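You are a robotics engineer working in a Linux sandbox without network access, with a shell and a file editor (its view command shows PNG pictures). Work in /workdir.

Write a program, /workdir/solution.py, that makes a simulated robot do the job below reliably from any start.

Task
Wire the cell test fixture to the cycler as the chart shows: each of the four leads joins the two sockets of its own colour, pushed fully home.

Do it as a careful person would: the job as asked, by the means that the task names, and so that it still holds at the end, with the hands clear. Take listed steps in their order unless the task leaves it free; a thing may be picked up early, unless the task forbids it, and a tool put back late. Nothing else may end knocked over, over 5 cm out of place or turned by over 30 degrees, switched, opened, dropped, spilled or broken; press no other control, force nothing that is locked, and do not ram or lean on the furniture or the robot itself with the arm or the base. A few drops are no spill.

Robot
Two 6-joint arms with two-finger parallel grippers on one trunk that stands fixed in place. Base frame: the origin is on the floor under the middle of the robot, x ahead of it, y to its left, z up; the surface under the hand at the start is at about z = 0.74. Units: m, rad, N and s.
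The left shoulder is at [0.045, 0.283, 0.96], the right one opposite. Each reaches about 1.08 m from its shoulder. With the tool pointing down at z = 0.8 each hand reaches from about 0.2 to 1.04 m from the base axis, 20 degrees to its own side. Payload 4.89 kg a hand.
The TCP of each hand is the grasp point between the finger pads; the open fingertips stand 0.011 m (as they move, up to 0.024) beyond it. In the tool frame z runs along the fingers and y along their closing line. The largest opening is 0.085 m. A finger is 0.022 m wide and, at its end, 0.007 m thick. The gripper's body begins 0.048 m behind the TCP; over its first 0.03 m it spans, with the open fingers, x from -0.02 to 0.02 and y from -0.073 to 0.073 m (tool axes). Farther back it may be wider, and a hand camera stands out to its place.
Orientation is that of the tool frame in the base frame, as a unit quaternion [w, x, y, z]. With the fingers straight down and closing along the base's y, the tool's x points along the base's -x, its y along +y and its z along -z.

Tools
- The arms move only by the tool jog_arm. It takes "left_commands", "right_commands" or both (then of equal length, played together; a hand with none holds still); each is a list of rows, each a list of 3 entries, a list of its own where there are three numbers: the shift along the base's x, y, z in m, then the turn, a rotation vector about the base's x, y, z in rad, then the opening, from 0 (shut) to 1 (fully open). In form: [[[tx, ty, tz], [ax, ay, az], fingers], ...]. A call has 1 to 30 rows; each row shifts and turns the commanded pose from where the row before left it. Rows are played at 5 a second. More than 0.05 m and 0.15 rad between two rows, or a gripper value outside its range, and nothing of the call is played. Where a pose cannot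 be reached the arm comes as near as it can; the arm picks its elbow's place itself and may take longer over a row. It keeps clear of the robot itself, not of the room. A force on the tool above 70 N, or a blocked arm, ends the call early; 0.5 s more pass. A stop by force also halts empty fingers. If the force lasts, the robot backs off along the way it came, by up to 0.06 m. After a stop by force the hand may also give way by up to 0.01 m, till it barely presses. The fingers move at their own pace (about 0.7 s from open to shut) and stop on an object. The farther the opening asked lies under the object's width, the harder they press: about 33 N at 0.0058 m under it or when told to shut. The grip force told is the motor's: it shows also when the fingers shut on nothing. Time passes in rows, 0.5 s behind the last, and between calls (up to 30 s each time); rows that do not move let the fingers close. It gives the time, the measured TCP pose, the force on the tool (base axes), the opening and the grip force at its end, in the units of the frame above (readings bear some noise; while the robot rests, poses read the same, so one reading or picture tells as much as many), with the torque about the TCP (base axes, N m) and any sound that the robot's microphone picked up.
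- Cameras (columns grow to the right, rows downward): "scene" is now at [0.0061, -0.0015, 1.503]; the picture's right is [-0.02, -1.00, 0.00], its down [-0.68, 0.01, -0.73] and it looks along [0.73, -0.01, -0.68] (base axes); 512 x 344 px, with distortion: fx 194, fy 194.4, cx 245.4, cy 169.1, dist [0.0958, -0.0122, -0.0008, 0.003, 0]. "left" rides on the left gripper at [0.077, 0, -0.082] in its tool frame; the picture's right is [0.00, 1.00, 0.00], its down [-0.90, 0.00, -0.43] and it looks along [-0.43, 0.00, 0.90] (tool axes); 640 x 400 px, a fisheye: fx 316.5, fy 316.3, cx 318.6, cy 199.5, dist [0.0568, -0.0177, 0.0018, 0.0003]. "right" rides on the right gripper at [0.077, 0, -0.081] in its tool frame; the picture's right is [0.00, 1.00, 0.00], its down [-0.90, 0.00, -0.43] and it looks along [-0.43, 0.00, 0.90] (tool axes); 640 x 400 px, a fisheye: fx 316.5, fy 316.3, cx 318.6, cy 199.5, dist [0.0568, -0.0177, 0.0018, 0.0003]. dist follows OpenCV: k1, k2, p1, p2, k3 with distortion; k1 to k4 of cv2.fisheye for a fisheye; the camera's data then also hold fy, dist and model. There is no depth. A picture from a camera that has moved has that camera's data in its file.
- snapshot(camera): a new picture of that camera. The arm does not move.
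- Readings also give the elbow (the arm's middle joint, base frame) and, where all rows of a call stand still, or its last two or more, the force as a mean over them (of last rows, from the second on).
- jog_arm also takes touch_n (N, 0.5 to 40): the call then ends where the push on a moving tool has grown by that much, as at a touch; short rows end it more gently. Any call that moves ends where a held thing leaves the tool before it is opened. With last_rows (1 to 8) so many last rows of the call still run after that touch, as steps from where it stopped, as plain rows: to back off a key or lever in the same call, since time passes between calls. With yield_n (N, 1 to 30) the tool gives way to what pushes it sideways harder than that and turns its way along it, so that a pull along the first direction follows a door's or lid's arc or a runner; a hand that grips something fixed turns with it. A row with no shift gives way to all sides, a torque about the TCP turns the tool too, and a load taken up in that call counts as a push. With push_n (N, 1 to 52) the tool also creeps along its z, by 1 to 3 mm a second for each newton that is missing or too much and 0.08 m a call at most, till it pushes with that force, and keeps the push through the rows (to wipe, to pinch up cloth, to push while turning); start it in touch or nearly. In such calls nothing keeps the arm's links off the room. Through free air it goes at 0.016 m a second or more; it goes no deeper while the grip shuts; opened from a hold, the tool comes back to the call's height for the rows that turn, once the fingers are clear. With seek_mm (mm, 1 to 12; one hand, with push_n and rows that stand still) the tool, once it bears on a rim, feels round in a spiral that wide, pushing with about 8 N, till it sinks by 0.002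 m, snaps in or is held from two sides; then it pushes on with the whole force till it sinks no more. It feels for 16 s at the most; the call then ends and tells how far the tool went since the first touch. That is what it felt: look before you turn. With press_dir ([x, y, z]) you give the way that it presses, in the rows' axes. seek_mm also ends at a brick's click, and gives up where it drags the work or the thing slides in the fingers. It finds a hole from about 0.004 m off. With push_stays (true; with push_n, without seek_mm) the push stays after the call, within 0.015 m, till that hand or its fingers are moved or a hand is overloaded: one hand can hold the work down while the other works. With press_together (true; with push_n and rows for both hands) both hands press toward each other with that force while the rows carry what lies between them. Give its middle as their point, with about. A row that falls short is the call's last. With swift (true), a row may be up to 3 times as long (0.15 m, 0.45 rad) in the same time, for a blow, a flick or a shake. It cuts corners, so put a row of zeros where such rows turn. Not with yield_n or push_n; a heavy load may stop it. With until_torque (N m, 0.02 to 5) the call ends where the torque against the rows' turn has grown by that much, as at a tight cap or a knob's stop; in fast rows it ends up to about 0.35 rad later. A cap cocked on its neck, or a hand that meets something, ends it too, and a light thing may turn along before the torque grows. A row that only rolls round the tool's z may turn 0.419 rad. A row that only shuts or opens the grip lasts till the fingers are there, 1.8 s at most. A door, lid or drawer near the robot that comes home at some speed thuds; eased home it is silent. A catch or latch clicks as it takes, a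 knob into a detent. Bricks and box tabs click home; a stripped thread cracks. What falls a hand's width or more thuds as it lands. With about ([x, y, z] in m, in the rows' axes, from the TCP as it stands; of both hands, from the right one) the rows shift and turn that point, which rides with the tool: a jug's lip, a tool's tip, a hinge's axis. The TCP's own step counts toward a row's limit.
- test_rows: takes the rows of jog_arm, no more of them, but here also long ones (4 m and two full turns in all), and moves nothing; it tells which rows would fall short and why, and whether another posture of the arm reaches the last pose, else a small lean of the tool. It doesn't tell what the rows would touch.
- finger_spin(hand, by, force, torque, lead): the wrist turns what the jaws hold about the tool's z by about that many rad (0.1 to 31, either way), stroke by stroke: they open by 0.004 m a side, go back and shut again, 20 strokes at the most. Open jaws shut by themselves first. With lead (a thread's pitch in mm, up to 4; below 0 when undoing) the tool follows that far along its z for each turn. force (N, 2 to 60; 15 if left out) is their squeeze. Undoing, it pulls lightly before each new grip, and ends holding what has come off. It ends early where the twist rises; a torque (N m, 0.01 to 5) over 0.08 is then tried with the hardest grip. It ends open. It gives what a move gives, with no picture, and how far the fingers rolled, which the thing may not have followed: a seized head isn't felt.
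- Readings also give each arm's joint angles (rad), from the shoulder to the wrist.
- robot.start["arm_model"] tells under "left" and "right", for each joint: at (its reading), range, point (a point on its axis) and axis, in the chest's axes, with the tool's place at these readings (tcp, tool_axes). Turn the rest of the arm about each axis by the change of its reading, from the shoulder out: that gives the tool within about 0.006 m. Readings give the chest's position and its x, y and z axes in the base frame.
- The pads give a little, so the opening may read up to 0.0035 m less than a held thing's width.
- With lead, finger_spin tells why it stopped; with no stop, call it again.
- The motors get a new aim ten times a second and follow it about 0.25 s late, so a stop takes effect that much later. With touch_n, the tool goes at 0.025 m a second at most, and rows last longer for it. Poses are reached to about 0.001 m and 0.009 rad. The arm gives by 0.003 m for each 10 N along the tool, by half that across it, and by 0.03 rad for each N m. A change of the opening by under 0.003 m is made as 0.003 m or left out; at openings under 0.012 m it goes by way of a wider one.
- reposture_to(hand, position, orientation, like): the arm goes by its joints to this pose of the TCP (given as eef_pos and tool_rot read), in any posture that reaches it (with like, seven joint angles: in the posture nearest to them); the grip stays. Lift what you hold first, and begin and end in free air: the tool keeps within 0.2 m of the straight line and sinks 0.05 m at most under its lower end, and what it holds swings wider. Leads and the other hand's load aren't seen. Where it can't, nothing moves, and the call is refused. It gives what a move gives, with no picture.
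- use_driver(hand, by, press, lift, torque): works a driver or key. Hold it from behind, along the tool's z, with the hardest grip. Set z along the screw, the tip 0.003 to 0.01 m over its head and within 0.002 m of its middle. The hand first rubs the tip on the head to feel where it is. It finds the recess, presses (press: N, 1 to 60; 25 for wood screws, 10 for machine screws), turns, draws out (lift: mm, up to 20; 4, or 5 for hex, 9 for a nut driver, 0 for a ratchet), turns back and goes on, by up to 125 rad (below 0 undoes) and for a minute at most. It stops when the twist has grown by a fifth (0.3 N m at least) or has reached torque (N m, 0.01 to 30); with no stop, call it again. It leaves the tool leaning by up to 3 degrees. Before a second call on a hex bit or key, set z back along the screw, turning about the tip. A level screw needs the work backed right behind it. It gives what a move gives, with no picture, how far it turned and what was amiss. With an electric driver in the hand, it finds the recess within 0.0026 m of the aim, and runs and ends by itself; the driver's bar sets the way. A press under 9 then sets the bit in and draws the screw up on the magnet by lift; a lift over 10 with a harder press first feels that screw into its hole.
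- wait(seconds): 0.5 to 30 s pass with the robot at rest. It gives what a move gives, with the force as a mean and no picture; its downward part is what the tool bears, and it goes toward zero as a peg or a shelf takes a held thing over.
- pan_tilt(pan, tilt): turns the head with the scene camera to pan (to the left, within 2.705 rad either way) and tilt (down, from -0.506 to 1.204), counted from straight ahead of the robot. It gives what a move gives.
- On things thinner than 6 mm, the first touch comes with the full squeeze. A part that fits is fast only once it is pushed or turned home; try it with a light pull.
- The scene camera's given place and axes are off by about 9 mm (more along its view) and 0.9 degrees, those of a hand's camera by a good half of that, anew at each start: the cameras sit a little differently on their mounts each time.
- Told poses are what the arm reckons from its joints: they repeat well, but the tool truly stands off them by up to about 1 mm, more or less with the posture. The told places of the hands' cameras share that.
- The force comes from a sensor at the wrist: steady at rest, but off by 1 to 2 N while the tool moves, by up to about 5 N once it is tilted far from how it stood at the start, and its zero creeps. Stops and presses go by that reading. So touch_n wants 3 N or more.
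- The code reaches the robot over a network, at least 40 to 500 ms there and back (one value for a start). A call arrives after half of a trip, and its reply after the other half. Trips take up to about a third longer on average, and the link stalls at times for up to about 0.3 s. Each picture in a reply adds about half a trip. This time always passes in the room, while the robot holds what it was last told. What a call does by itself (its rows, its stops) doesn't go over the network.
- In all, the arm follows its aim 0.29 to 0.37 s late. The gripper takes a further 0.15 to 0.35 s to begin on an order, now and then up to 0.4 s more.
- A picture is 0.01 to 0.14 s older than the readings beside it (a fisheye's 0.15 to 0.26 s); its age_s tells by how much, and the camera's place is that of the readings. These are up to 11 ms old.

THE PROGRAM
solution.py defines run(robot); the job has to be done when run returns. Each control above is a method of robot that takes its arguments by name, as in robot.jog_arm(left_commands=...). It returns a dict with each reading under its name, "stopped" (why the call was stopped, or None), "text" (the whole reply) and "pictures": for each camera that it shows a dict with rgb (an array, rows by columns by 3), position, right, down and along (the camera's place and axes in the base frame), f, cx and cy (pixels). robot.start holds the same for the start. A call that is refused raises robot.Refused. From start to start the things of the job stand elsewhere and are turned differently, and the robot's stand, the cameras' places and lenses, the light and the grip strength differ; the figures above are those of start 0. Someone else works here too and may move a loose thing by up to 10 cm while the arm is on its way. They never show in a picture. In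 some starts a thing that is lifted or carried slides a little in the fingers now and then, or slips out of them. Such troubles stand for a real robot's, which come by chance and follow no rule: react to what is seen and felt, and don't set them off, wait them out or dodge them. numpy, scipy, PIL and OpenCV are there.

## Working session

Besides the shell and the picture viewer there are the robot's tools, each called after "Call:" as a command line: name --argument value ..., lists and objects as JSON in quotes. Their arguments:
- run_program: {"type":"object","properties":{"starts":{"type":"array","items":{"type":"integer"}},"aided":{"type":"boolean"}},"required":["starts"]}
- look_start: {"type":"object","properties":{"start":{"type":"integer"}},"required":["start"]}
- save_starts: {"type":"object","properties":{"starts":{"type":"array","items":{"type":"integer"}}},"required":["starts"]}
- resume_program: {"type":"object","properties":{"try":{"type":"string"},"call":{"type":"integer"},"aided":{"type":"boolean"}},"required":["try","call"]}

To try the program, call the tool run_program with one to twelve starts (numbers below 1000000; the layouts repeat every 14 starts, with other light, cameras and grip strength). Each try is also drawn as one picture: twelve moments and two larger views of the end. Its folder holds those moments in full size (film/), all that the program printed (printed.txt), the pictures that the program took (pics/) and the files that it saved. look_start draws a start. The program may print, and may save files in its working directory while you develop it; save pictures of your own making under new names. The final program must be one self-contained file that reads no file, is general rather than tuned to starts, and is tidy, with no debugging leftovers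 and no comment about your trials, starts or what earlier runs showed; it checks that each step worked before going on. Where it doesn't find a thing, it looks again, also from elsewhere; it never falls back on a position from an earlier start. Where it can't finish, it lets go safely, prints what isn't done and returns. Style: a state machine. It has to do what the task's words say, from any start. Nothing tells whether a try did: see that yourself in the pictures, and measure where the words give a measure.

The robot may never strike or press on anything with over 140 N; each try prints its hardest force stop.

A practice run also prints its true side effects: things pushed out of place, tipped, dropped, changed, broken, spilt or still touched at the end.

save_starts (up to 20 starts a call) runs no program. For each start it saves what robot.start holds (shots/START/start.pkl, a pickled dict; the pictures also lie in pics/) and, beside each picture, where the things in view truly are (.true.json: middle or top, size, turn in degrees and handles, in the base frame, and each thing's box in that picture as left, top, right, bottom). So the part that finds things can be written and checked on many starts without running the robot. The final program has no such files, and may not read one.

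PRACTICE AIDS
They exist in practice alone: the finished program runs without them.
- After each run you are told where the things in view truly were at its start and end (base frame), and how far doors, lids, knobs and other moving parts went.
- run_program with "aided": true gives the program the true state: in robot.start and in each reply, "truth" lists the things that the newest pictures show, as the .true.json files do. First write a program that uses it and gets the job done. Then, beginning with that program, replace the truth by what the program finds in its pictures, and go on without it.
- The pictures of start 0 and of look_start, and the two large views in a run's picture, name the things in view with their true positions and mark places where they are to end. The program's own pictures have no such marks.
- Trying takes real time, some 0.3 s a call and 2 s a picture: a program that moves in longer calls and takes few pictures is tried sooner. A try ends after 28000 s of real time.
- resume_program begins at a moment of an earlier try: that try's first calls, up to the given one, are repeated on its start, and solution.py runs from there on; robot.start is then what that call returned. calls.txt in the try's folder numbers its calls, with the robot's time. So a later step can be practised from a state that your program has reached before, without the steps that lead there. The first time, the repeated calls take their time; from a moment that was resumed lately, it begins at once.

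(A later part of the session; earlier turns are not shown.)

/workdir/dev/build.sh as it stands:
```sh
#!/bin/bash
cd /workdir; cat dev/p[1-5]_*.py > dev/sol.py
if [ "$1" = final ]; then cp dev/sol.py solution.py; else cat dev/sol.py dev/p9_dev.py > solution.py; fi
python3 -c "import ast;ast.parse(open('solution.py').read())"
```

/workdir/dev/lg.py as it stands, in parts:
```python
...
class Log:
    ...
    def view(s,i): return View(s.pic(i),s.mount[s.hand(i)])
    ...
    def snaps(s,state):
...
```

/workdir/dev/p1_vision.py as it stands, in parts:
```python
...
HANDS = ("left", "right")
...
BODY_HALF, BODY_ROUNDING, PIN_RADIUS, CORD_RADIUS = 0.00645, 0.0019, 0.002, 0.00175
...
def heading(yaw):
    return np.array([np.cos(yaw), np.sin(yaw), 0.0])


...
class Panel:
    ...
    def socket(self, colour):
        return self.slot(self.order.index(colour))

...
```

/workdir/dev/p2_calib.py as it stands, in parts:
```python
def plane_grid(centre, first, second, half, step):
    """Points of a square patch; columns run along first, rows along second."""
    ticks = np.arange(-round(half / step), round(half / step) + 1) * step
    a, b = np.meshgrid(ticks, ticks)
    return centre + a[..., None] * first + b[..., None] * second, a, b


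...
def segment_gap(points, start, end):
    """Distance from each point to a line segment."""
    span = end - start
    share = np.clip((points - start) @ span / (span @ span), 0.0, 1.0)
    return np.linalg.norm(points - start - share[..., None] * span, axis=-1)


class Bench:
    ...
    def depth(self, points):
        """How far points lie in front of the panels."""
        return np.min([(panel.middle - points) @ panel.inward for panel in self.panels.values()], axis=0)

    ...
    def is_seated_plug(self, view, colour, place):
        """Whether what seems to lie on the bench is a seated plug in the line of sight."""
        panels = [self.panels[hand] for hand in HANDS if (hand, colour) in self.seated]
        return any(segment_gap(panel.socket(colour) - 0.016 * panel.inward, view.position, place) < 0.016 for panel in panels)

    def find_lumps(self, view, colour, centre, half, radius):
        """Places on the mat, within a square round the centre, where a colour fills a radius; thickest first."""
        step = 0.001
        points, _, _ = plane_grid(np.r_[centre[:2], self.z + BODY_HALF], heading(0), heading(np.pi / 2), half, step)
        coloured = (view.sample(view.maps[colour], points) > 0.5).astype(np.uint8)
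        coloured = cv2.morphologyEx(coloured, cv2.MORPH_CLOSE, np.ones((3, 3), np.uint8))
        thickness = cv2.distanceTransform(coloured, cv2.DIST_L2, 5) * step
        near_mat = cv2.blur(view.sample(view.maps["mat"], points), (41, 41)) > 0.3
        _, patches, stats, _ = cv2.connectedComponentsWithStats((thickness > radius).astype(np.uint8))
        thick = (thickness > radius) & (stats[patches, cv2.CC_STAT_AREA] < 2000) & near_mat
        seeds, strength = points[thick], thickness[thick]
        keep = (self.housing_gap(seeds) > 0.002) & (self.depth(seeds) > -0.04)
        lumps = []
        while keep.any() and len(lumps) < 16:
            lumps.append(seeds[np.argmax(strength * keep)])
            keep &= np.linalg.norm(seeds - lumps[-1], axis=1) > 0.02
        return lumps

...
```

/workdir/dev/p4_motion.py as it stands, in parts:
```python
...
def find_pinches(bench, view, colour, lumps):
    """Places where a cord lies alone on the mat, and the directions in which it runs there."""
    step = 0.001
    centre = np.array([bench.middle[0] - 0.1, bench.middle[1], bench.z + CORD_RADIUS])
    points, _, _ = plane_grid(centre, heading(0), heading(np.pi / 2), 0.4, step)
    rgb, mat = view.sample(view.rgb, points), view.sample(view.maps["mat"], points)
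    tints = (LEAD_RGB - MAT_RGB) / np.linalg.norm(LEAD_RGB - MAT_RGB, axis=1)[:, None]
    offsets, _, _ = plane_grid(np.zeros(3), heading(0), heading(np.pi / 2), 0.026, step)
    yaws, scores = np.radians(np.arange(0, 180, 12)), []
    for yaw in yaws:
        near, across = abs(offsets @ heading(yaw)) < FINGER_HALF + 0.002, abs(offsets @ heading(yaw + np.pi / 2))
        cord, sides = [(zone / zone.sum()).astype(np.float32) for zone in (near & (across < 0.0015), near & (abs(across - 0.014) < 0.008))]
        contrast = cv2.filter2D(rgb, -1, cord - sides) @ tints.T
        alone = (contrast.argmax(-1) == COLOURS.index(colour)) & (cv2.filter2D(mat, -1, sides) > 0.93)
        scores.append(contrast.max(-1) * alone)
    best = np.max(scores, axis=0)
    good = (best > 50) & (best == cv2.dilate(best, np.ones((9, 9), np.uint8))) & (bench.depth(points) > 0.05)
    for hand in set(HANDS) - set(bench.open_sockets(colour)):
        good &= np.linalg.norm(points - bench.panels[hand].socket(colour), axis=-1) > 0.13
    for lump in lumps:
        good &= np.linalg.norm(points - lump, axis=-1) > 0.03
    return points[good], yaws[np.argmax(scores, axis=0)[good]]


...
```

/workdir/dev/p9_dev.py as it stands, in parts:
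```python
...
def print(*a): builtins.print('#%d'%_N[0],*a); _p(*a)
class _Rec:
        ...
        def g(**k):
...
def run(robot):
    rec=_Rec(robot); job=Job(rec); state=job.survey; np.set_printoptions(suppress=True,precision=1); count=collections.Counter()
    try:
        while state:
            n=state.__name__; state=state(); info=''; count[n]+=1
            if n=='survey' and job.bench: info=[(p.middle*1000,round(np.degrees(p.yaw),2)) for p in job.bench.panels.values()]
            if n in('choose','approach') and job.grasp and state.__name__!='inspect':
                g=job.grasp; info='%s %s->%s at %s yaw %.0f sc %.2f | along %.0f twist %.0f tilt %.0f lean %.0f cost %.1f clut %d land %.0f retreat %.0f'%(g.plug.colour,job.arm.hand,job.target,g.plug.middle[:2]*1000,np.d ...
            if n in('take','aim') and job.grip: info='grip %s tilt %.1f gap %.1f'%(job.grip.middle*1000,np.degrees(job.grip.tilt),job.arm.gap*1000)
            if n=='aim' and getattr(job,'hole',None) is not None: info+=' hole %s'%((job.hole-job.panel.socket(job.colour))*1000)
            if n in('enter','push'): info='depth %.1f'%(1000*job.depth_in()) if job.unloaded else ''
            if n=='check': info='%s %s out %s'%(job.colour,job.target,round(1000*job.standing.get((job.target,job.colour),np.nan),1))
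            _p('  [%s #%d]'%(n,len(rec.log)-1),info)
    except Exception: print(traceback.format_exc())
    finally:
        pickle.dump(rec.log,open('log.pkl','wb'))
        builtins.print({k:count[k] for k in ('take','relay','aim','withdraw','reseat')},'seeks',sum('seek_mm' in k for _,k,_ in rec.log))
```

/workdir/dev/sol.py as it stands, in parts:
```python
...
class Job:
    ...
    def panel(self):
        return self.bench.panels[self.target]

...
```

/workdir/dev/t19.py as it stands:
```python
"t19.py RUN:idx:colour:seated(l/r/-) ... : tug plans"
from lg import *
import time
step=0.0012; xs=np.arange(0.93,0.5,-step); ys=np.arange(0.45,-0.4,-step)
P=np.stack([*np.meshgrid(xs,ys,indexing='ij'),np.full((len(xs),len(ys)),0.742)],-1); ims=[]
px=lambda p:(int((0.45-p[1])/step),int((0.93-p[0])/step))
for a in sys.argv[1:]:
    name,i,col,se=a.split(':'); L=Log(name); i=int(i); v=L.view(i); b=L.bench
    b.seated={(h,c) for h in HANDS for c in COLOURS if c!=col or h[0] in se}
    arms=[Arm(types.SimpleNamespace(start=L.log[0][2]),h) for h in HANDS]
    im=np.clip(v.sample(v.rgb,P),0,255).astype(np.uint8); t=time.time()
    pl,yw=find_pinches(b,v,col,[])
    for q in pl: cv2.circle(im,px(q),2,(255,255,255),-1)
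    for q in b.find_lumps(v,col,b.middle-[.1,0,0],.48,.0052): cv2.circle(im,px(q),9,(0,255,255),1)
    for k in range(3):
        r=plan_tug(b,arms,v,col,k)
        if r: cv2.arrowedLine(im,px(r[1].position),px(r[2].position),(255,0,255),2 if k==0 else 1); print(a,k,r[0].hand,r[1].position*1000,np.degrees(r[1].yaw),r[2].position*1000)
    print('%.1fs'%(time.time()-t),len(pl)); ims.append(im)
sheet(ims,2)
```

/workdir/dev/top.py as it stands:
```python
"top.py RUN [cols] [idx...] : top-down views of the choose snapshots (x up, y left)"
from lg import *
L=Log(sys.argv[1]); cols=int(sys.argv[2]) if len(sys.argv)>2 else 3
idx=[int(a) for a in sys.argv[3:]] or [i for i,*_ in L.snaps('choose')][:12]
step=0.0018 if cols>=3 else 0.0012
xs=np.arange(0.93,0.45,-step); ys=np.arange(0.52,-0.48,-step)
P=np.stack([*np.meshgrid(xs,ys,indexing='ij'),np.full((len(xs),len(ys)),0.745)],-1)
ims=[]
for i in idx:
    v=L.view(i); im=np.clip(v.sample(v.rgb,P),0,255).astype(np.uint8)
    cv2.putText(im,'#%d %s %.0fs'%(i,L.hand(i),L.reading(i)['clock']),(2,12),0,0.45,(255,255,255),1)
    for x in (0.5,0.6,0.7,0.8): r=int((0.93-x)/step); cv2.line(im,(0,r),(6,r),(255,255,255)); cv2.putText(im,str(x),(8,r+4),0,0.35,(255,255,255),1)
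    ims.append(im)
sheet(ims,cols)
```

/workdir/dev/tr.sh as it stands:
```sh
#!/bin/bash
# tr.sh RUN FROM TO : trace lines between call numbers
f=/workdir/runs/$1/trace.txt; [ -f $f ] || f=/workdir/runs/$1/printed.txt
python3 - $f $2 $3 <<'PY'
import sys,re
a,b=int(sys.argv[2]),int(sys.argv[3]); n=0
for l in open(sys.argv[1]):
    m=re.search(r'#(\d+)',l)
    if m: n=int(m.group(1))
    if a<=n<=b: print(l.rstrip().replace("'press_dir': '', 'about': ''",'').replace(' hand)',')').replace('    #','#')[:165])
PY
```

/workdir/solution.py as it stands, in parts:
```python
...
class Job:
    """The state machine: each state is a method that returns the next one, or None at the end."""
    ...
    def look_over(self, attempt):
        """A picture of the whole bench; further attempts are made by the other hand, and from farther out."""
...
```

View /workdir/view/a.png

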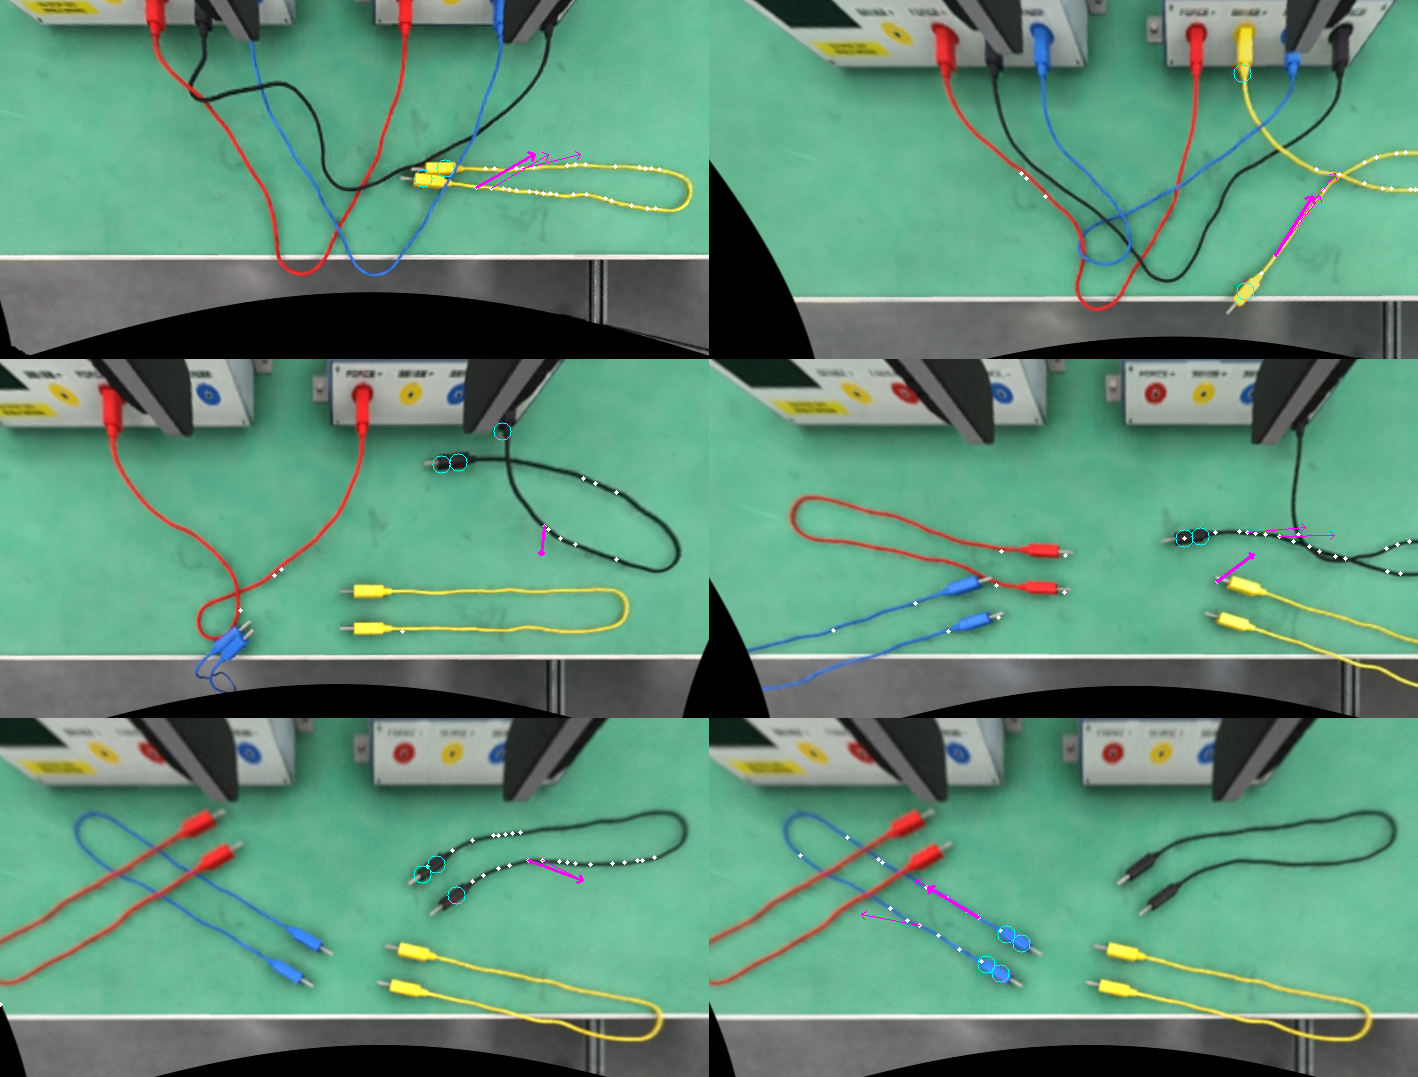

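```bash
cd /workdir/dev && python3 - <<'EOF'
p='p2_calib.py'; s=open(p).read()
s=s.replace('''        panels = [self.panels[hand] for hand in HANDS if (hand, colour) in self.seated]
        return any(segment_gap(panel.socket(colour) - 0.016 * panel.inward, view.position, place) < 0.016 for panel in panels)
''','''        panels = [self.panels[hand] for hand in HANDS if (hand, colour) in self.seated]
        bodies = [panel.socket(colour) - out * panel.inward for panel in panels for out in (0.016, 0.035)]
        return any(segment_gap(body, view.position, place) < 0.015 for body in bodies)
''')
open(p,'w').write(s)
p='p4_motion.py'; s=open(p).read()
s=s.replace("yaws, scores = np.radians(np.arange(0, 180, 12)), []","yaws, scores, strongest = np.radians(np.arange(0, 180, 12)), [], 0.0")
s=s.replace('''        scores.append(contrast.max(-1) * alone)
''','''        scores.append(contrast.max(-1) * alone)
        strongest = np.maximum(strongest, contrast.max(-1))
''')
s=s.replace("    good = (best > 50) & (best == cv2.dilate(best, np.ones((9, 9), np.uint8))) & (bench.depth(points) > 0.05)\n",
"    good = (best > 50) & (best == cv2.dilate(best, np.ones((5, 5), np.uint8))) & (bench.depth(points) > 0.05)\n    good &= best > 0.85 * cv2.dilate(strongest, np.ones((15, 15), np.uint8))\n")
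s=s.replace("    step = 0.001\n    centre = np.array([bench.middle[0] - 0.1, bench.middle[1], bench.z + CORD_RADIUS])\n    points, _, _ = plane_grid(centre, heading(0), heading(np.pi / 2), 0.4, step)\n",
"    step = 0.001\n    centre = np.array([bench.middle[0] - 0.17, bench.middle[1], bench.z + CORD_RADIUS])\n    points = plane_grid(centre, heading(0), heading(np.pi / 2), 0.42, step)[0][:, 270:-270]\n")
open(p,'w').write(s)
EOF
./build.sh;  python3 t19.py 013_start143:207:yellow:- 013_start147:274:yellow:r 013_start148:145:black:r 013_start150:55:black:r 012_start141:29:black:- 012_start141:29:blue:- | grep -v ' [12] '
```

```text
013_start143:207:yellow:- 0 right [ 728.3 -128.2  765.1] -83.99999999999997 [ 744.3 -196.9  765.1]
5.7s 51
013_start147:274:yellow:r 0 right [ 618.2 -225.5  765.2] -36.000000000000014 [ 694.2 -270.4  765.2]
5.7s 39
013_start148:145:black:r 0 right [ 729.  -203.2  765.6] 48.00000000000001 [ 695.  -200.2  765.6]
5.7s 28
013_start150:55:black:r 0 right [ 722.5 -186.3  765.1] 84.0 [ 730.9 -255.6  765.1]
5.8s 36
012_start141:29:black:- 0 right [ 737.6 -123.5  764.9] -60.00000000000005 [ 715.1 -189.5  764.9]
5.7s 43
012_start141:29:blue:- 0 left [690.6 126.5 764.9] 59.99999999999999 [726.3 186.4 764.9]
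5.7s 31
```

View /workdir/view/a.png

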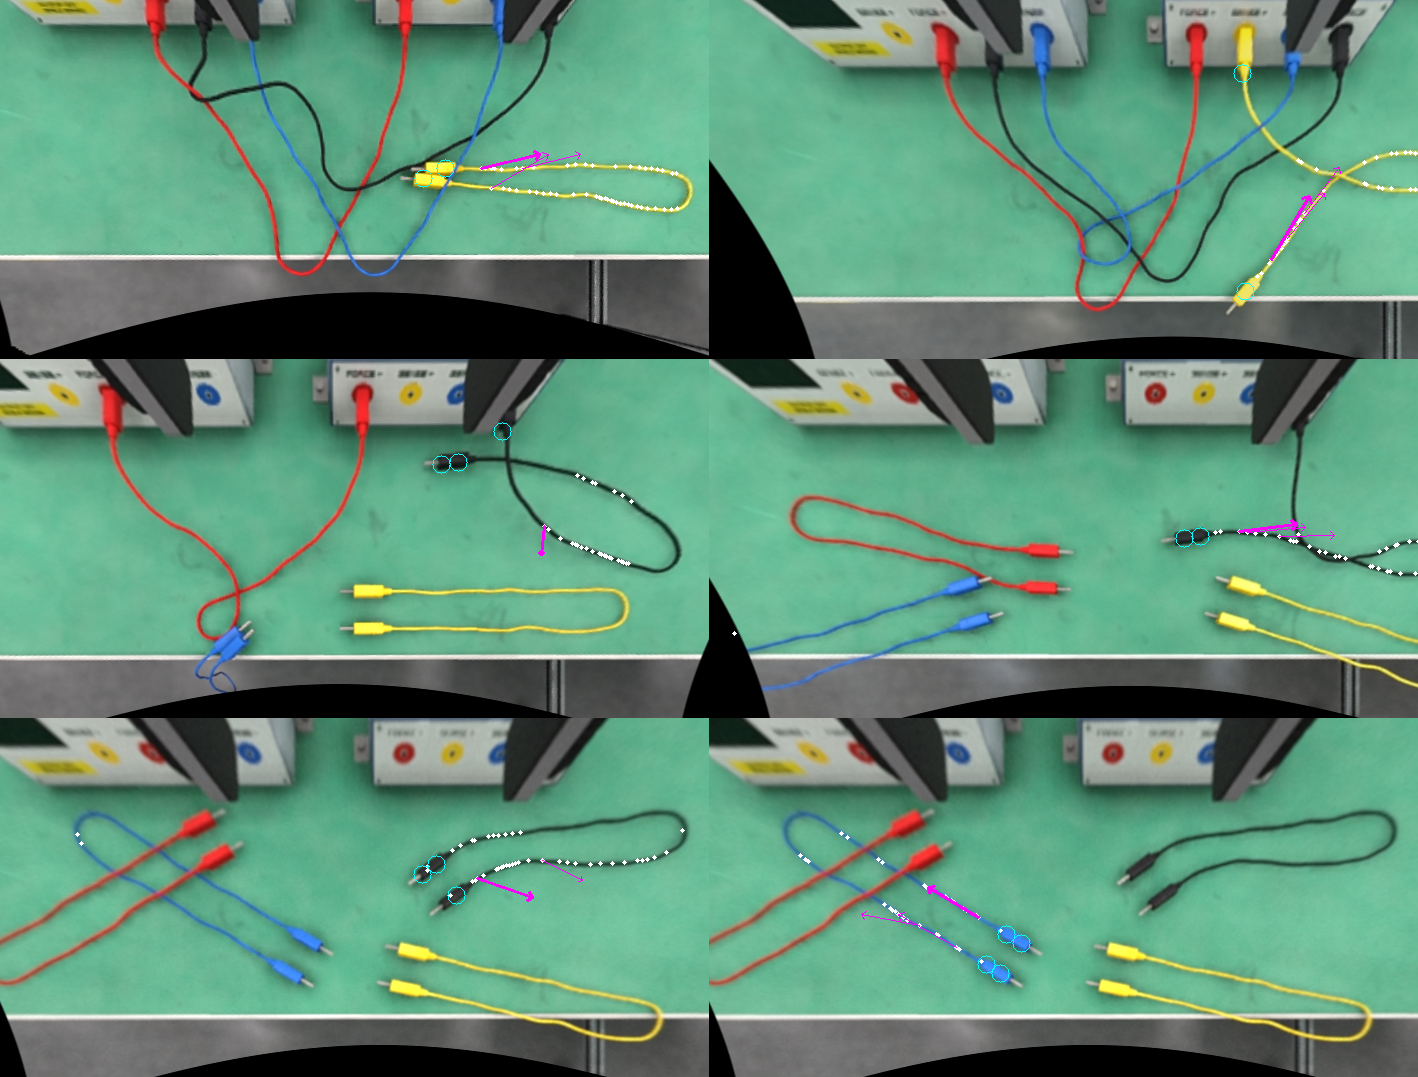

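```bash
cd /workdir/dev && python3 - <<'EOF'
p='p4_motion.py'; s=open(p).read()
s=s.replace("(cv2.filter2D(mat, -1, sides) > 0.93)","(cv2.filter2D(mat, -1, sides, borderType=cv2.BORDER_CONSTANT) > 0.93)")
open(p,'w').write(s)
p='p9_dev.py'; s=open(p).read()
s=s.replace("if n in('choose','approach') and job.grasp and state.__name__!='inspect':","if n in('choose','approach') and job.grasp and state.__name__ in('approach','take'):")
s=s.replace("'%s %s->%s at %s yaw","'%s %s->%s '+'CLEAR '*job.clearing+'at %s yaw").replace("g=job.grasp; info='%s %s->%s '+'CLEAR '*job.clearing+'at","g=job.grasp; info=('%s %s->%s '+'CLEAR '*job.clearing+'at").replace("retreat %.0f'%(g.plug","retreat %.0f')%(g.plug")
s=s.replace("('take','relay','aim','withdraw','reseat')","('take','relay','aim','withdraw','reseat','tug')")
open(p,'w').write(s)
EOF
./build.sh; cat >> ../solution.py <<'EOF'

_seq=['yellow','blue','black','red','blue']
def _choose(self):
    if not _seq:
        self.look_over(0); return self.finish
    self.colour=_seq.pop(0); return self.tug
_choose.__name__='xchoose'
Job.choose=_choose
EOF
```

```text
(no output)
```

Call:
run_program --starts '[283,288]' --aided true

```text
start 283: the program ran to its end; ended at 198 s after 83 calls; force stops 0; side effects: none; picture: runs/014_start283/film.png
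truly, at the start (base frame, m): blue test lead middle [0.602, 0.258, 0.702]; blue banana plug middle [0.675, 0.114, 0.746], turned -146.0 degrees; blue banana plug middle [0.714, 0.139, 0.746], turned -148.0 degrees; red test lead middle [0.677, 0.232, 0.744]; red banana plug middle [0.736, 0.063, 0.746], turned -148.0 degrees; red banana plug middle [0.776, 0.083, 0.746], turned -154.0 degrees; yellow test lead middle [0.699, -0.271, 0.742]; yellow banana plug middle [0.649, -0.098, 0.746], turned 6.0 degrees; yellow banana plug middle [0.693, -0.095, 0.746], turned 7.0 degrees; black test lead middle [0.682, -0.286, 0.744]; black banana plug middle [0.752, -0.123, 0.747], turned -31.0 degrees; black banana plug middle [0.792, -0.146, 0.746], turned -25.0 degrees
truly, at the end (base frame, m): blue test lead middle [0.623, 0.226, 0.723]; blue banana plug middle [0.817, 0.22, 0.746], turned -91.0 degrees; blue banana plug middle [0.714, 0.139, 0.746], turned -148.0 degrees; red test lead middle [0.679, 0.253, 0.743]; red banana plug middle [0.736, 0.063, 0.746], turned -150.0 degrees; red banana plug middle [0.778, 0.133, 0.746], turned -173.0 degrees; yellow test lead middle [0.696, -0.299, 0.742]; yellow banana plug middle [0.649, -0.099, 0.746], turned 7.0 degrees; yellow banana plug middle [0.736, -0.153, 0.747], turned 7.0 degrees; black test lead middle [0.677, -0.336, 0.743]; black banana plug middle [0.772, -0.185, 0.747], turned -25.0 degrees; black banana plug middle [0.784, -0.198, 0.747], turned -34.0 degrees
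#26 yellow lead: no plug of it lies free, so it is drawn by its cord
#36 blue lead: no plug of it lies free, so it is drawn by its cord
#47 black lead: no plug of it lies free, so it is drawn by its cord
#58 red lead: no plug of it lies free, so it is drawn by its cord
#69 blue lead: no plug of it lies free, so it is drawn by its cord
#83 Not done: red on the left, red on the right, black on the left, black on the right, blue on the left, blue on the right, yellow on the left, yellow on the right.
{'take': 0, 'relay': 0, 'aim': 0, 'withdraw': 0, 'reseat': 0, 'tug': 5} seeks 0

start 288: the program ran to its end; ended at 183 s after 83 calls; force stops 0; side effects: none; picture: runs/014_start288/film.png
truly, at the start (base frame, m): blue test lead middle [0.562, 0.328, 0.712]; blue banana plug middle [0.611, 0.168, 0.746], turned -159.0 degrees; blue banana plug middle [0.652, 0.184, 0.746], turned -157.0 degrees; red test lead middle [0.779, 0.309, 0.743]; red banana plug middle [0.74, 0.146, 0.746], turned 157.0 degrees; red banana plug middle [0.78, 0.129, 0.746], turned 157.0 degrees; yellow test lead middle [0.629, -0.164, 0.742]; yellow banana plug middle [0.606, 0.014, 0.746], turned 0.0 degrees; yellow banana plug middle [0.65, 0.014, 0.746], turned 0.0 degrees; black test lead middle [0.797, -0.264, 0.743]; black banana plug middle [0.76, -0.09, 0.746], turned 5.0 degrees; black banana plug middle [0.804, -0.086, 0.746], turned 5.0 degrees
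truly, at the end (base frame, m): blue test lead middle [0.564, 0.354, 0.718]; blue banana plug middle [0.611, 0.168, 0.746], turned -157.0 degrees; blue banana plug middle [0.735, 0.297, 0.748], turned -140.0 degrees; red test lead middle [0.785, 0.327, 0.743]; red banana plug middle [0.712, 0.189, 0.746], turned 151.0 degrees; red banana plug middle [0.781, 0.129, 0.746], turned 160.0 degrees; yellow test lead middle [0.63, -0.192, 0.742]; yellow banana plug middle [0.606, 0.014, 0.746], turned 0.0 degrees; yellow banana plug middle [0.699, -0.055, 0.747], turned 0.0 degrees; black test lead middle [0.79, -0.281, 0.743]; black banana plug middle [0.709, -0.133, 0.746], turned 6.0 degrees; black banana plug middle [0.804, -0.086, 0.746], turned 5.0 degrees
#26 yellow lead: no plug of it lies free, so it is drawn by its cord
#36 blue lead: no plug of it lies free, so it is drawn by its cord
#47 black lead: no plug of it lies free, so it is drawn by its cord
#58 red lead: no plug of it lies free, so it is drawn by its cord
#69 blue lead: no plug of it lies free, so it is drawn by its cord
#83 Not done: red on the left, red on the right, black on the left, black on the right, blue on the left, blue on the right, yellow on the left, yellow on the right.
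{'take': 0, 'relay': 0, 'aim': 0, 'withdraw': 0, 'reseat': 0, 'tug': 5} seeks 0
```

```bash
cd /workdir && dev/build.sh && tail -5 solution.py | cut -c1-150 && cd dev && ./tr.sh 014_start283 26 48
```

```text
            _p('  [%s #%d]'%(n,len(rec.log)-1),info)
    except Exception: print(traceback.format_exc())
    finally:
        pickle.dump(rec.log,open('log.pkl','wb'))
        builtins.print({k:count[k] for k in ('take','relay','aim','withdraw','reseat','tug')},'seeks',sum('seek_mm' in k for _,k,_ in rec.log))
  [survey #26] [(array([894.6, 204.8, 786. ]), np.float64(0.09)), (array([ 894.1, -104.5,  784.6]), np.float64(0.29))]
  [xchoose #26]
yellow lead: no plug of it lies free, so it is drawn by its cord
#32 57s r touch=4 [0.702, -0.1603, 0.7663] [0.0, 0.8, 1.2] 0.0281 row 9 (right): touch
#35 68s r touch=8 [0.7442, -0.2294, 0.7774] [-0.1, 0.6, 0.5] 0.0024
  [tug #36]
  [xchoose #36]
blue lead: no plug of it lies free, so it is drawn by its cord
#43 90s l touch=4 [0.642, 0.1597, 0.7642] [-0.6, -0.4, 1.7] 0.0283 row 9 (left): touch
#46 101s l touch=8 [0.7443, 0.1718, 0.776] [-0.3, 0.4, 0.1] 0.0016
  [tug #47]
  [xchoose #47]
black lead: no plug of it lies free, so it is drawn by its cord
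```

Call:
run_program --starts '[283,287,288,290]'

```text
start 283: the program ran to its end; ended at 802 s after 327 calls; force stops 0; side effects: none; picture: runs/015_start283/film.png
truly, at the start (base frame, m): blue test lead middle [0.602, 0.258, 0.702]; blue banana plug middle [0.675, 0.114, 0.746], turned -146.0 degrees; blue banana plug middle [0.714, 0.139, 0.746], turned -148.0 degrees; red test lead middle [0.677, 0.232, 0.744]; red banana plug middle [0.736, 0.063, 0.746], turned -148.0 degrees; red banana plug middle [0.776, 0.083, 0.746], turned -154.0 degrees; yellow test lead middle [0.699, -0.271, 0.742]; yellow banana plug middle [0.649, -0.098, 0.746], turned 6.0 degrees; yellow banana plug middle [0.693, -0.095, 0.746], turned 7.0 degrees; black test lead middle [0.682, -0.286, 0.744]; black banana plug middle [0.752, -0.123, 0.747], turned -31.0 degrees; black banana plug middle [0.792, -0.146, 0.746], turned -25.0 degrees
truly, at the end (base frame, m): blue test lead middle [0.736, 0.021, 0.757]; blue banana plug middle [0.882, -0.13, 0.786], turned -90.0 degrees; blue banana plug middle [0.882, 0.13, 0.786], turned -90.0 degrees; red test lead middle [0.722, 0.099, 0.755]; red banana plug middle [0.882, -0.03, 0.786], turned -90.0 degrees; red banana plug middle [0.882, 0.23, 0.786], turned -90.0 degrees; yellow test lead middle [0.735, 0.1, 0.76]; yellow banana plug middle [0.882, 0.28, 0.786], turned -90.0 degrees; yellow banana plug middle [0.882, -0.08, 0.786], turned -90.0 degrees; black test lead middle [0.736, -0.002, 0.76]; black banana plug middle [0.882, 0.18, 0.786], turned -90.0 degrees; black banana plug middle [0.882, -0.18, 0.786], turned -90.0 degrees
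#115 yellow plug: there is no room for the fingers
#120 yellow plug: there is no room for the fingers
#125 yellow plug: there is no room for the fingers
#259 black plug: the fingers shut to 1.9 mm
#271 black plug: the carry ended early
#327 All four leads are plugged in and pushed home.
{'take': 10, 'relay': 0, 'aim': 8, 'withdraw': 0, 'reseat': 10, 'tug': 0} seeks 0

start 287: the program ran to its end; ended at 664 s after 290 calls; force stops 0; side effects: none; picture: runs/015_start287/film.png
truly, at the start (base frame, m): blue test lead middle [0.675, 0.255, 0.742]; blue banana plug middle [0.631, 0.081, 0.746], turned 172.0 degrees; blue banana plug middle [0.675, 0.077, 0.746], turned 175.0 degrees; red test lead middle [0.737, 0.225, 0.743]; red banana plug middle [0.732, 0.047, 0.746], turned -175.0 degrees; red banana plug middle [0.776, 0.05, 0.746], turned -175.0 degrees; yellow test lead middle [0.693, -0.407, 0.742]; yellow banana plug middle [0.618, -0.245, 0.746], turned 17.0 degrees; yellow banana plug middle [0.66, -0.232, 0.746], turned 17.0 degrees; black test lead middle [0.751, -0.343, 0.743]; black banana plug middle [0.702, -0.172, 0.746], turned 9.0 degrees; black banana plug middle [0.745, -0.165, 0.746], turned 9.0 degrees
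truly, at the end (base frame, m): blue test lead middle [0.672, -0.091, 0.757]; blue banana plug middle [0.832, -0.23, 0.786], turned -90.0 degrees; blue banana plug middle [0.832, 0.03, 0.786], turned -90.0 degrees; red test lead middle [0.67, 0.009, 0.759]; red banana plug middle [0.832, -0.13, 0.786], turned -90.0 degrees; red banana plug middle [0.832, 0.13, 0.786], turned -90.0 degrees; yellow test lead middle [0.689, -0.011, 0.76]; yellow banana plug middle [0.832, 0.18, 0.786], turned -90.0 degrees; yellow banana plug middle [0.832, -0.18, 0.786], turned -90.0 degrees; black test lead middle [0.688, -0.103, 0.757]; black banana plug middle [0.832, 0.08, 0.786], turned -90.0 degrees; black banana plug middle [0.832, -0.28, 0.786], turned -90.0 degrees
#245 red plug: the fingers met something above the bench
#290 All four leads are plugged in and pushed home.
{'take': 9, 'relay': 0, 'aim': 8, 'withdraw': 0, 'reseat': 10, 'tug': 0} seeks 0

start 288: the program ran to its end; ended at 799 s after 368 calls; force stops 0; side effects: none; picture: runs/015_start288/film.png
truly, at the start (base frame, m): blue test lead middle [0.562, 0.328, 0.712]; blue banana plug middle [0.611, 0.168, 0.746], turned -159.0 degrees; blue banana plug middle [0.652, 0.184, 0.746], turned -157.0 degrees; red test lead middle [0.779, 0.309, 0.743]; red banana plug middle [0.74, 0.146, 0.746], turned 157.0 degrees; red banana plug middle [0.78, 0.129, 0.746], turned 157.0 degrees; yellow test lead middle [0.629, -0.164, 0.742]; yellow banana plug middle [0.606, 0.014, 0.746], turned 0.0 degrees; yellow banana plug middle [0.65, 0.014, 0.746], turned 0.0 degrees; black test lead middle [0.797, -0.264, 0.743]; black banana plug middle [0.76, -0.09, 0.746], turned 5.0 degrees;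 black banana plug middle [0.804, -0.086, 0.746], turned 5.0 degrees
truly, at the end (base frame, m): blue test lead middle [0.684, 0.072, 0.756]; blue banana plug middle [0.832, -0.08, 0.786], turned -90.0 degrees; blue banana plug middle [0.832, 0.18, 0.786], turned -90.0 degrees; red test lead middle [0.67, 0.15, 0.758]; red banana plug middle [0.832, 0.02, 0.786], turned -90.0 degrees; red banana plug middle [0.832, 0.28, 0.786], turned -90.0 degrees; yellow test lead middle [0.684, 0.142, 0.759]; yellow banana plug middle [0.832, 0.33, 0.786], turned -90.0 degrees; yellow banana plug middle [0.832, -0.03, 0.786], turned -90.0 degrees; black test lead middle [0.712, 0.046, 0.766]; black banana plug middle [0.832, 0.23, 0.786], turned -90.0 degrees
#242 red plug: the carry ended early
#250 red plug: the fingers met something above the bench
#257 red plug: the fingers met something above the bench
#267 red plug: the carry ended early
#281 red lead: no plug of it lies free, so it is drawn by its cord
#298 red plug: the fingers met something above the bench
#368 All four leads are plugged in and pushed home.
{'take': 15, 'relay': 4, 'aim': 8, 'withdraw': 0, 'reseat': 10, 'tug': 1} seeks 0

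start 290: the program ran to its end; ended at 590 s after 274 calls; force stops 0; side effects: none; picture: runs/015_start290/film.png
truly, at the start (base frame, m): blue test lead middle [0.584, 0.3, 0.74]; blue banana plug middle [0.615, 0.124, 0.746], turned -163.0 degrees; blue banana plug middle [0.657, 0.137, 0.746], turned -163.0 degrees; red test lead middle [0.712, 0.216, 0.743]; red banana plug middle [0.653, 0.045, 0.746], turned 177.0 degrees; red banana plug middle [0.697, 0.043, 0.746], turned 177.0 degrees; yellow test lead middle [0.583, -0.346, 0.739]; yellow banana plug middle [0.615, -0.17, 0.746], turned -17.0 degrees; yellow banana plug middle [0.657, -0.184, 0.746], turned -17.0 degrees; black test lead middle [0.753, -0.209, 0.743]; black banana plug middle [0.702, -0.047, 0.746], turned 25.0 degrees; black banana plug middle [0.742, -0.028, 0.746], turned 25.0 degrees
truly, at the end (base frame, m): blue test lead middle [0.67, -0.044, 0.757]; blue banana plug middle [0.832, 0.08, 0.786], turned -90.0 degrees; red test lead middle [0.672, 0.065, 0.756]; red banana plug middle [0.832, -0.08, 0.786], turned -90.0 degrees; red banana plug middle [0.832, 0.18, 0.786], turned -90.0 degrees; yellow test lead middle [0.687, 0.047, 0.757]; yellow banana plug middle [0.832, 0.23, 0.786], turned -90.0 degrees; black test lead middle [0.687, -0.044, 0.76]; black banana plug middle [0.832, 0.13, 0.786], turned -90.0 degrees
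#274 All four leads are plugged in and pushed home.
{'take': 8, 'relay': 0, 'aim': 8, 'withdraw': 0, 'reseat': 9, 'tug': 0} seeks 0
```

View /workdir/runs/015_start290/film.png

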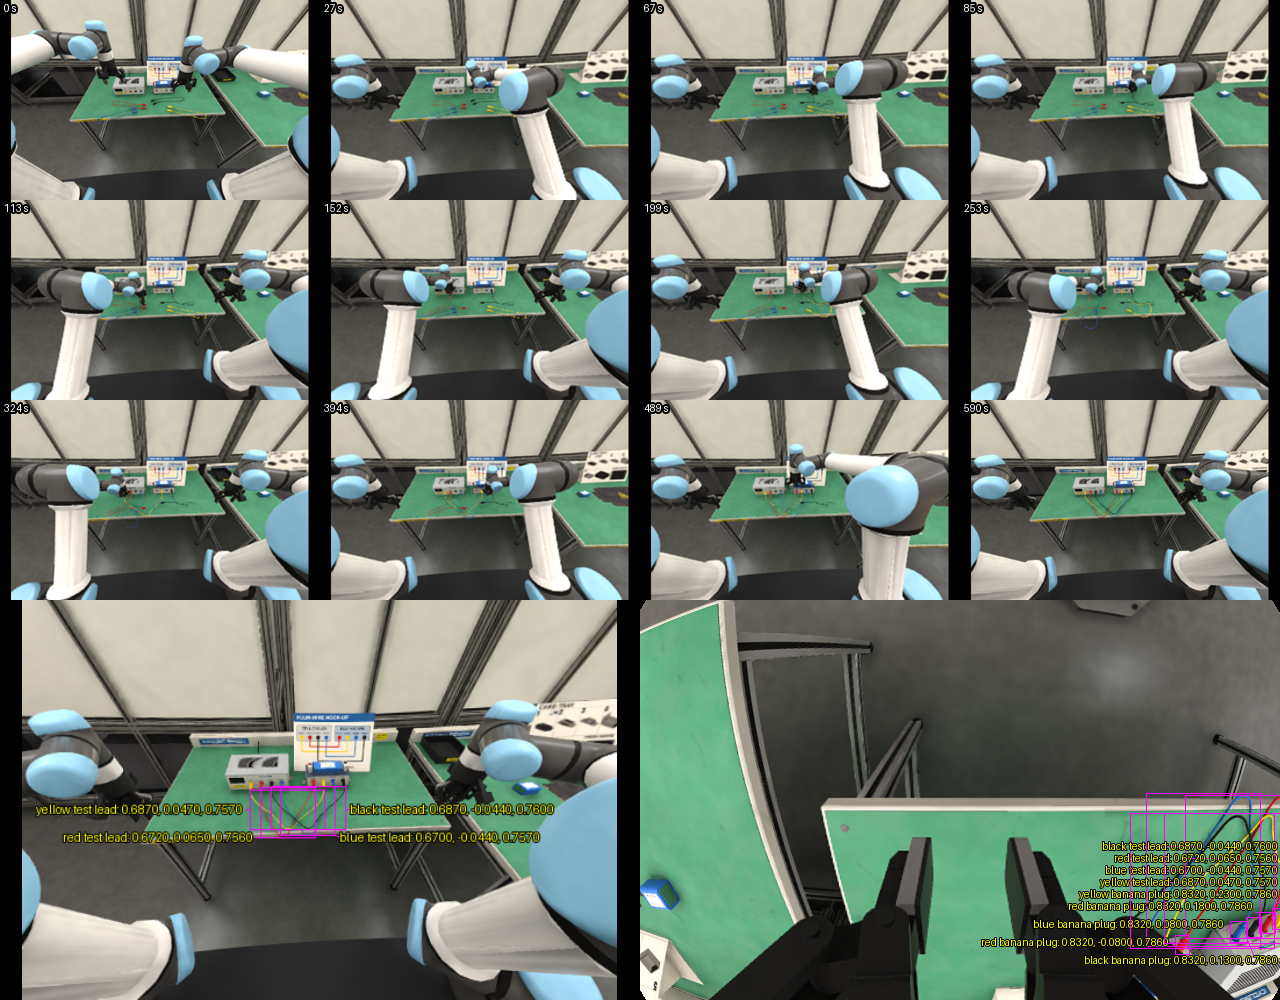

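```bash
cd /workdir/dev; cp sol.py sol_v015.py; grep -E "^\s+\[(choose|approach)|plug:|lead:" ../runs/015_start288/trace.txt | cut -c1-150 | grep -v approach; ./tr.sh 015_start288 232 312 | grep -v "choose\|approach"; python3 top.py 015_start288 3 $(python3 -c "
from lg import *
print(*[i for i,*_ in Log('015_start288').snaps('choose')][3:18])")
```

```text
  [choose #29] black right->right at [804.8 -88.4] yaw 95 sc 1.04 | along -8 twist -20 tilt 18 lean -16 cost 6.9 clut 0 land 0 retreat 0
  [choose #41] black right->right at [761.3 -88.9] yaw 83 sc 1.01 | along -8 twist 0 tilt 11 lean 0 cost 0.0 clut 0 land 0 retreat 0
  [choose #69] red left->left at [782.3 127.1] yaw -113 sc 1.12 | along 4 twist 0 tilt 6 lean 0 cost 5.0 clut 0 land 0 retreat 0
  [choose #95] blue left->left at [652.3 182.1] yaw -67 sc 1.10 | along -8 twist 0 tilt 11 lean 0 cost 0.0 clut 0 land 0 retreat 0
  [choose #123] yellow right->right at [649.8  12.6] yaw 88 sc 1.04 | along -8 twist 0 tilt 11 lean 0 cost 0.0 clut 0 land 0 retreat 0
  [choose #150] yellow left->left at [607.3  13.1] yaw 90 sc 1.05 | along -8 twist 0 tilt 11 lean 0 cost 0.0 clut 0 land 0 retreat 0
  [choose #178] blue right->right at [621.3 173.1] yaw 3 sc 0.93 | along -8 twist 0 tilt 11 lean 0 cost 3.0 clut 1 land 30 retreat 35
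  [choose #206] black left->left at [695.3 -46.4] yaw 90 sc 1.07 | along -8 twist 0 tilt 11 lean 0 cost 0.0 clut 0 land 0 retreat 35
  [choose #235] red left->right at [742.8 173.6] yaw -108 sc 0.95 | along -8 twist -20 tilt 6 lean 0 cost 4.1 clut 1 land 20 retreat 0
red plug: the carry ended early
  [choose #246] red left->right at [759.8 177.6] yaw -102 sc 0.99 | along -8 twist 0 tilt 11 lean 8 cost 7.8 clut 1 land 50 retreat 0
red plug: the fingers met something above the bench
  [choose #253] red left->right at [763.8 177.1] yaw -98 sc 0.97 | along -8 twist 0 tilt 11 lean 8 cost 7.8 clut 1 land 50 retreat 0
red plug: the fingers met something above the bench
  [choose #260] red left->right at [768.8 177.6] yaw -97 sc 0.98 | along -8 twist 0 tilt 11 lean 16 cost 8.7 clut 1 land 60 retreat 0
red plug: the carry ended early
  [choose #273] 
  [choose #277] 
  [choose #281] 
red lead: no plug of it lies free, so it is drawn by its cord
  [choose #294] red left->right at [758.8 201.1] yaw -73 sc 1.01 | along -8 twist 20 tilt 18 lean 0 cost 1.2 clut 0 land 0 retreat 35
red plug: the fingers met something above the bench
  [choose #301] red left->right at [757.8 200.6] yaw -73 sc 1.01 | along -8 twist 20 tilt 18 lean 0 cost 1.2 clut 0 land 0 retreat 35
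  [choose #315] red right->right at [748.8 115.6] yaw -50 sc 1.08 | along -8 twist 0 tilt 11 lean 0 cost 3.0 clut 1 land 10 retreat 0
  [choose #338] 
  [choose #340] 
  [choose #342] 
  [choose #344] 
  [choose #347] 
  [choose #349] 
  [choose #365] 
  [choose #367] 
  [check #232] black left out -0.7
#239 528s l touch=4 [0.7361, 0.1555, 0.7672] [0.1, 0.7, 2.5] 0.0276 row 9 (left): touch
#240 531s l touch=6 [0.7459, 0.1831, 0.7697] [-0.4, -0.4, 0.4] 0.0276
  [take #241] grip [-7.1  0.  24.2] tilt 6.0 gap 13.3
#242 536s l touch=9 [0.7454, 0.1831, 0.8298] [-0.2, 0.3, -0.5] 0.0 row 2 (left): the held thing left the tool
red plug: the carry ended early
  [relay #242]
  [set_down #243]
#250 554s l touch=4 [0.7581, 0.1915, 0.7806] [-0.2, 0.7, 2.1] 0.0283 row 6 (left): touch
red plug: the fingers met something above the bench
  [take #250] grip [-7.1  0.  24.2] tilt 6.0 gap 28.3
#257 570s l touch=4 [0.7631, 0.2003, 0.7801] [-0.7, 0.7, 2.2] 0.028 row 6 (left): touch
red plug: the fingers met something above the bench
  [take #257] grip [-7.1  0.  24.2] tilt 6.0 gap 28.0
#264 587s l touch=4 [0.7672, 0.2019, 0.7678] [-0.2, 0.1, 4.3] 0.028
#265 588s l touch=6 [0.7667, 0.2018, 0.7713] [-0.5, 0.2, 0.6] 0.028
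  [take #266] grip [-18.3  -0.3  29.2] tilt 11.0 gap 13.6
#267 594s l touch=9 [0.7601, 0.1926, 0.8328] [2.9, 1.0, -4.3] 0.0133 row 3 (left): touch
red plug: the carry ended early
  [relay #267]
#268 595s l touch=9 [0.7601, 0.1923, 0.8337] [3.5, 1.2, -5.2] 0.0133
#269 599s l touch=4 [0.7587, 0.1929, 0.7811] [-0.3, -0.1, 0.8] 0.0133 row 16 (left): touch
  [set_down #270]
red lead: no plug of it lies free, so it is drawn by its cord
#287 635s l touch=4 [0.7097, 0.3048, 0.7638] [-0.7, -0.1, 1.3] 0.0283 row 9 (left): touch
#290 642s l touch=8 [0.7062, 0.3292, 0.8049] [4.3, -2.2, -0.4] 0.0028 row 9 (left): touch
  [tug #291]
#298 657s l touch=4 [0.7546, 0.211, 0.7822] [0.3, -0.1, 3.2] 0.0287 row 5 (left): touch
red plug: the fingers met something above the bench
  [take #298] grip [-18.3  -0.3  29.2] tilt 11.0 gap 28.7
#305 670s l touch=4 [0.7437, 0.238, 0.7651] [-1.1, 0.0, 1.8] 0.0276 row 9 (left): touch
#306 673s l touch=6 [0.7518, 0.2095, 0.7704] [-1.5, 1.4, 0.7] 0.0276
#308 677s l touch=9 [0.7417, 0.242, 0.7724] [-0.7, -0.7, 0.5] 0.0133
  [take #308] grip [-6.7  0.  26. ] tilt 11.0 gap 13.3
#309 687s l touch=9 [0.7404, 0.1291, 0.7831] [-1.5, -0.2, 1.2] 0.0129
  [relay #309]
#310 689s l touch=4 [0.7404, 0.1292, 0.7705] [-0.9, -0.2, 2.0] 0.0129 row 6 (left): touch
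  [set_down #311]
```

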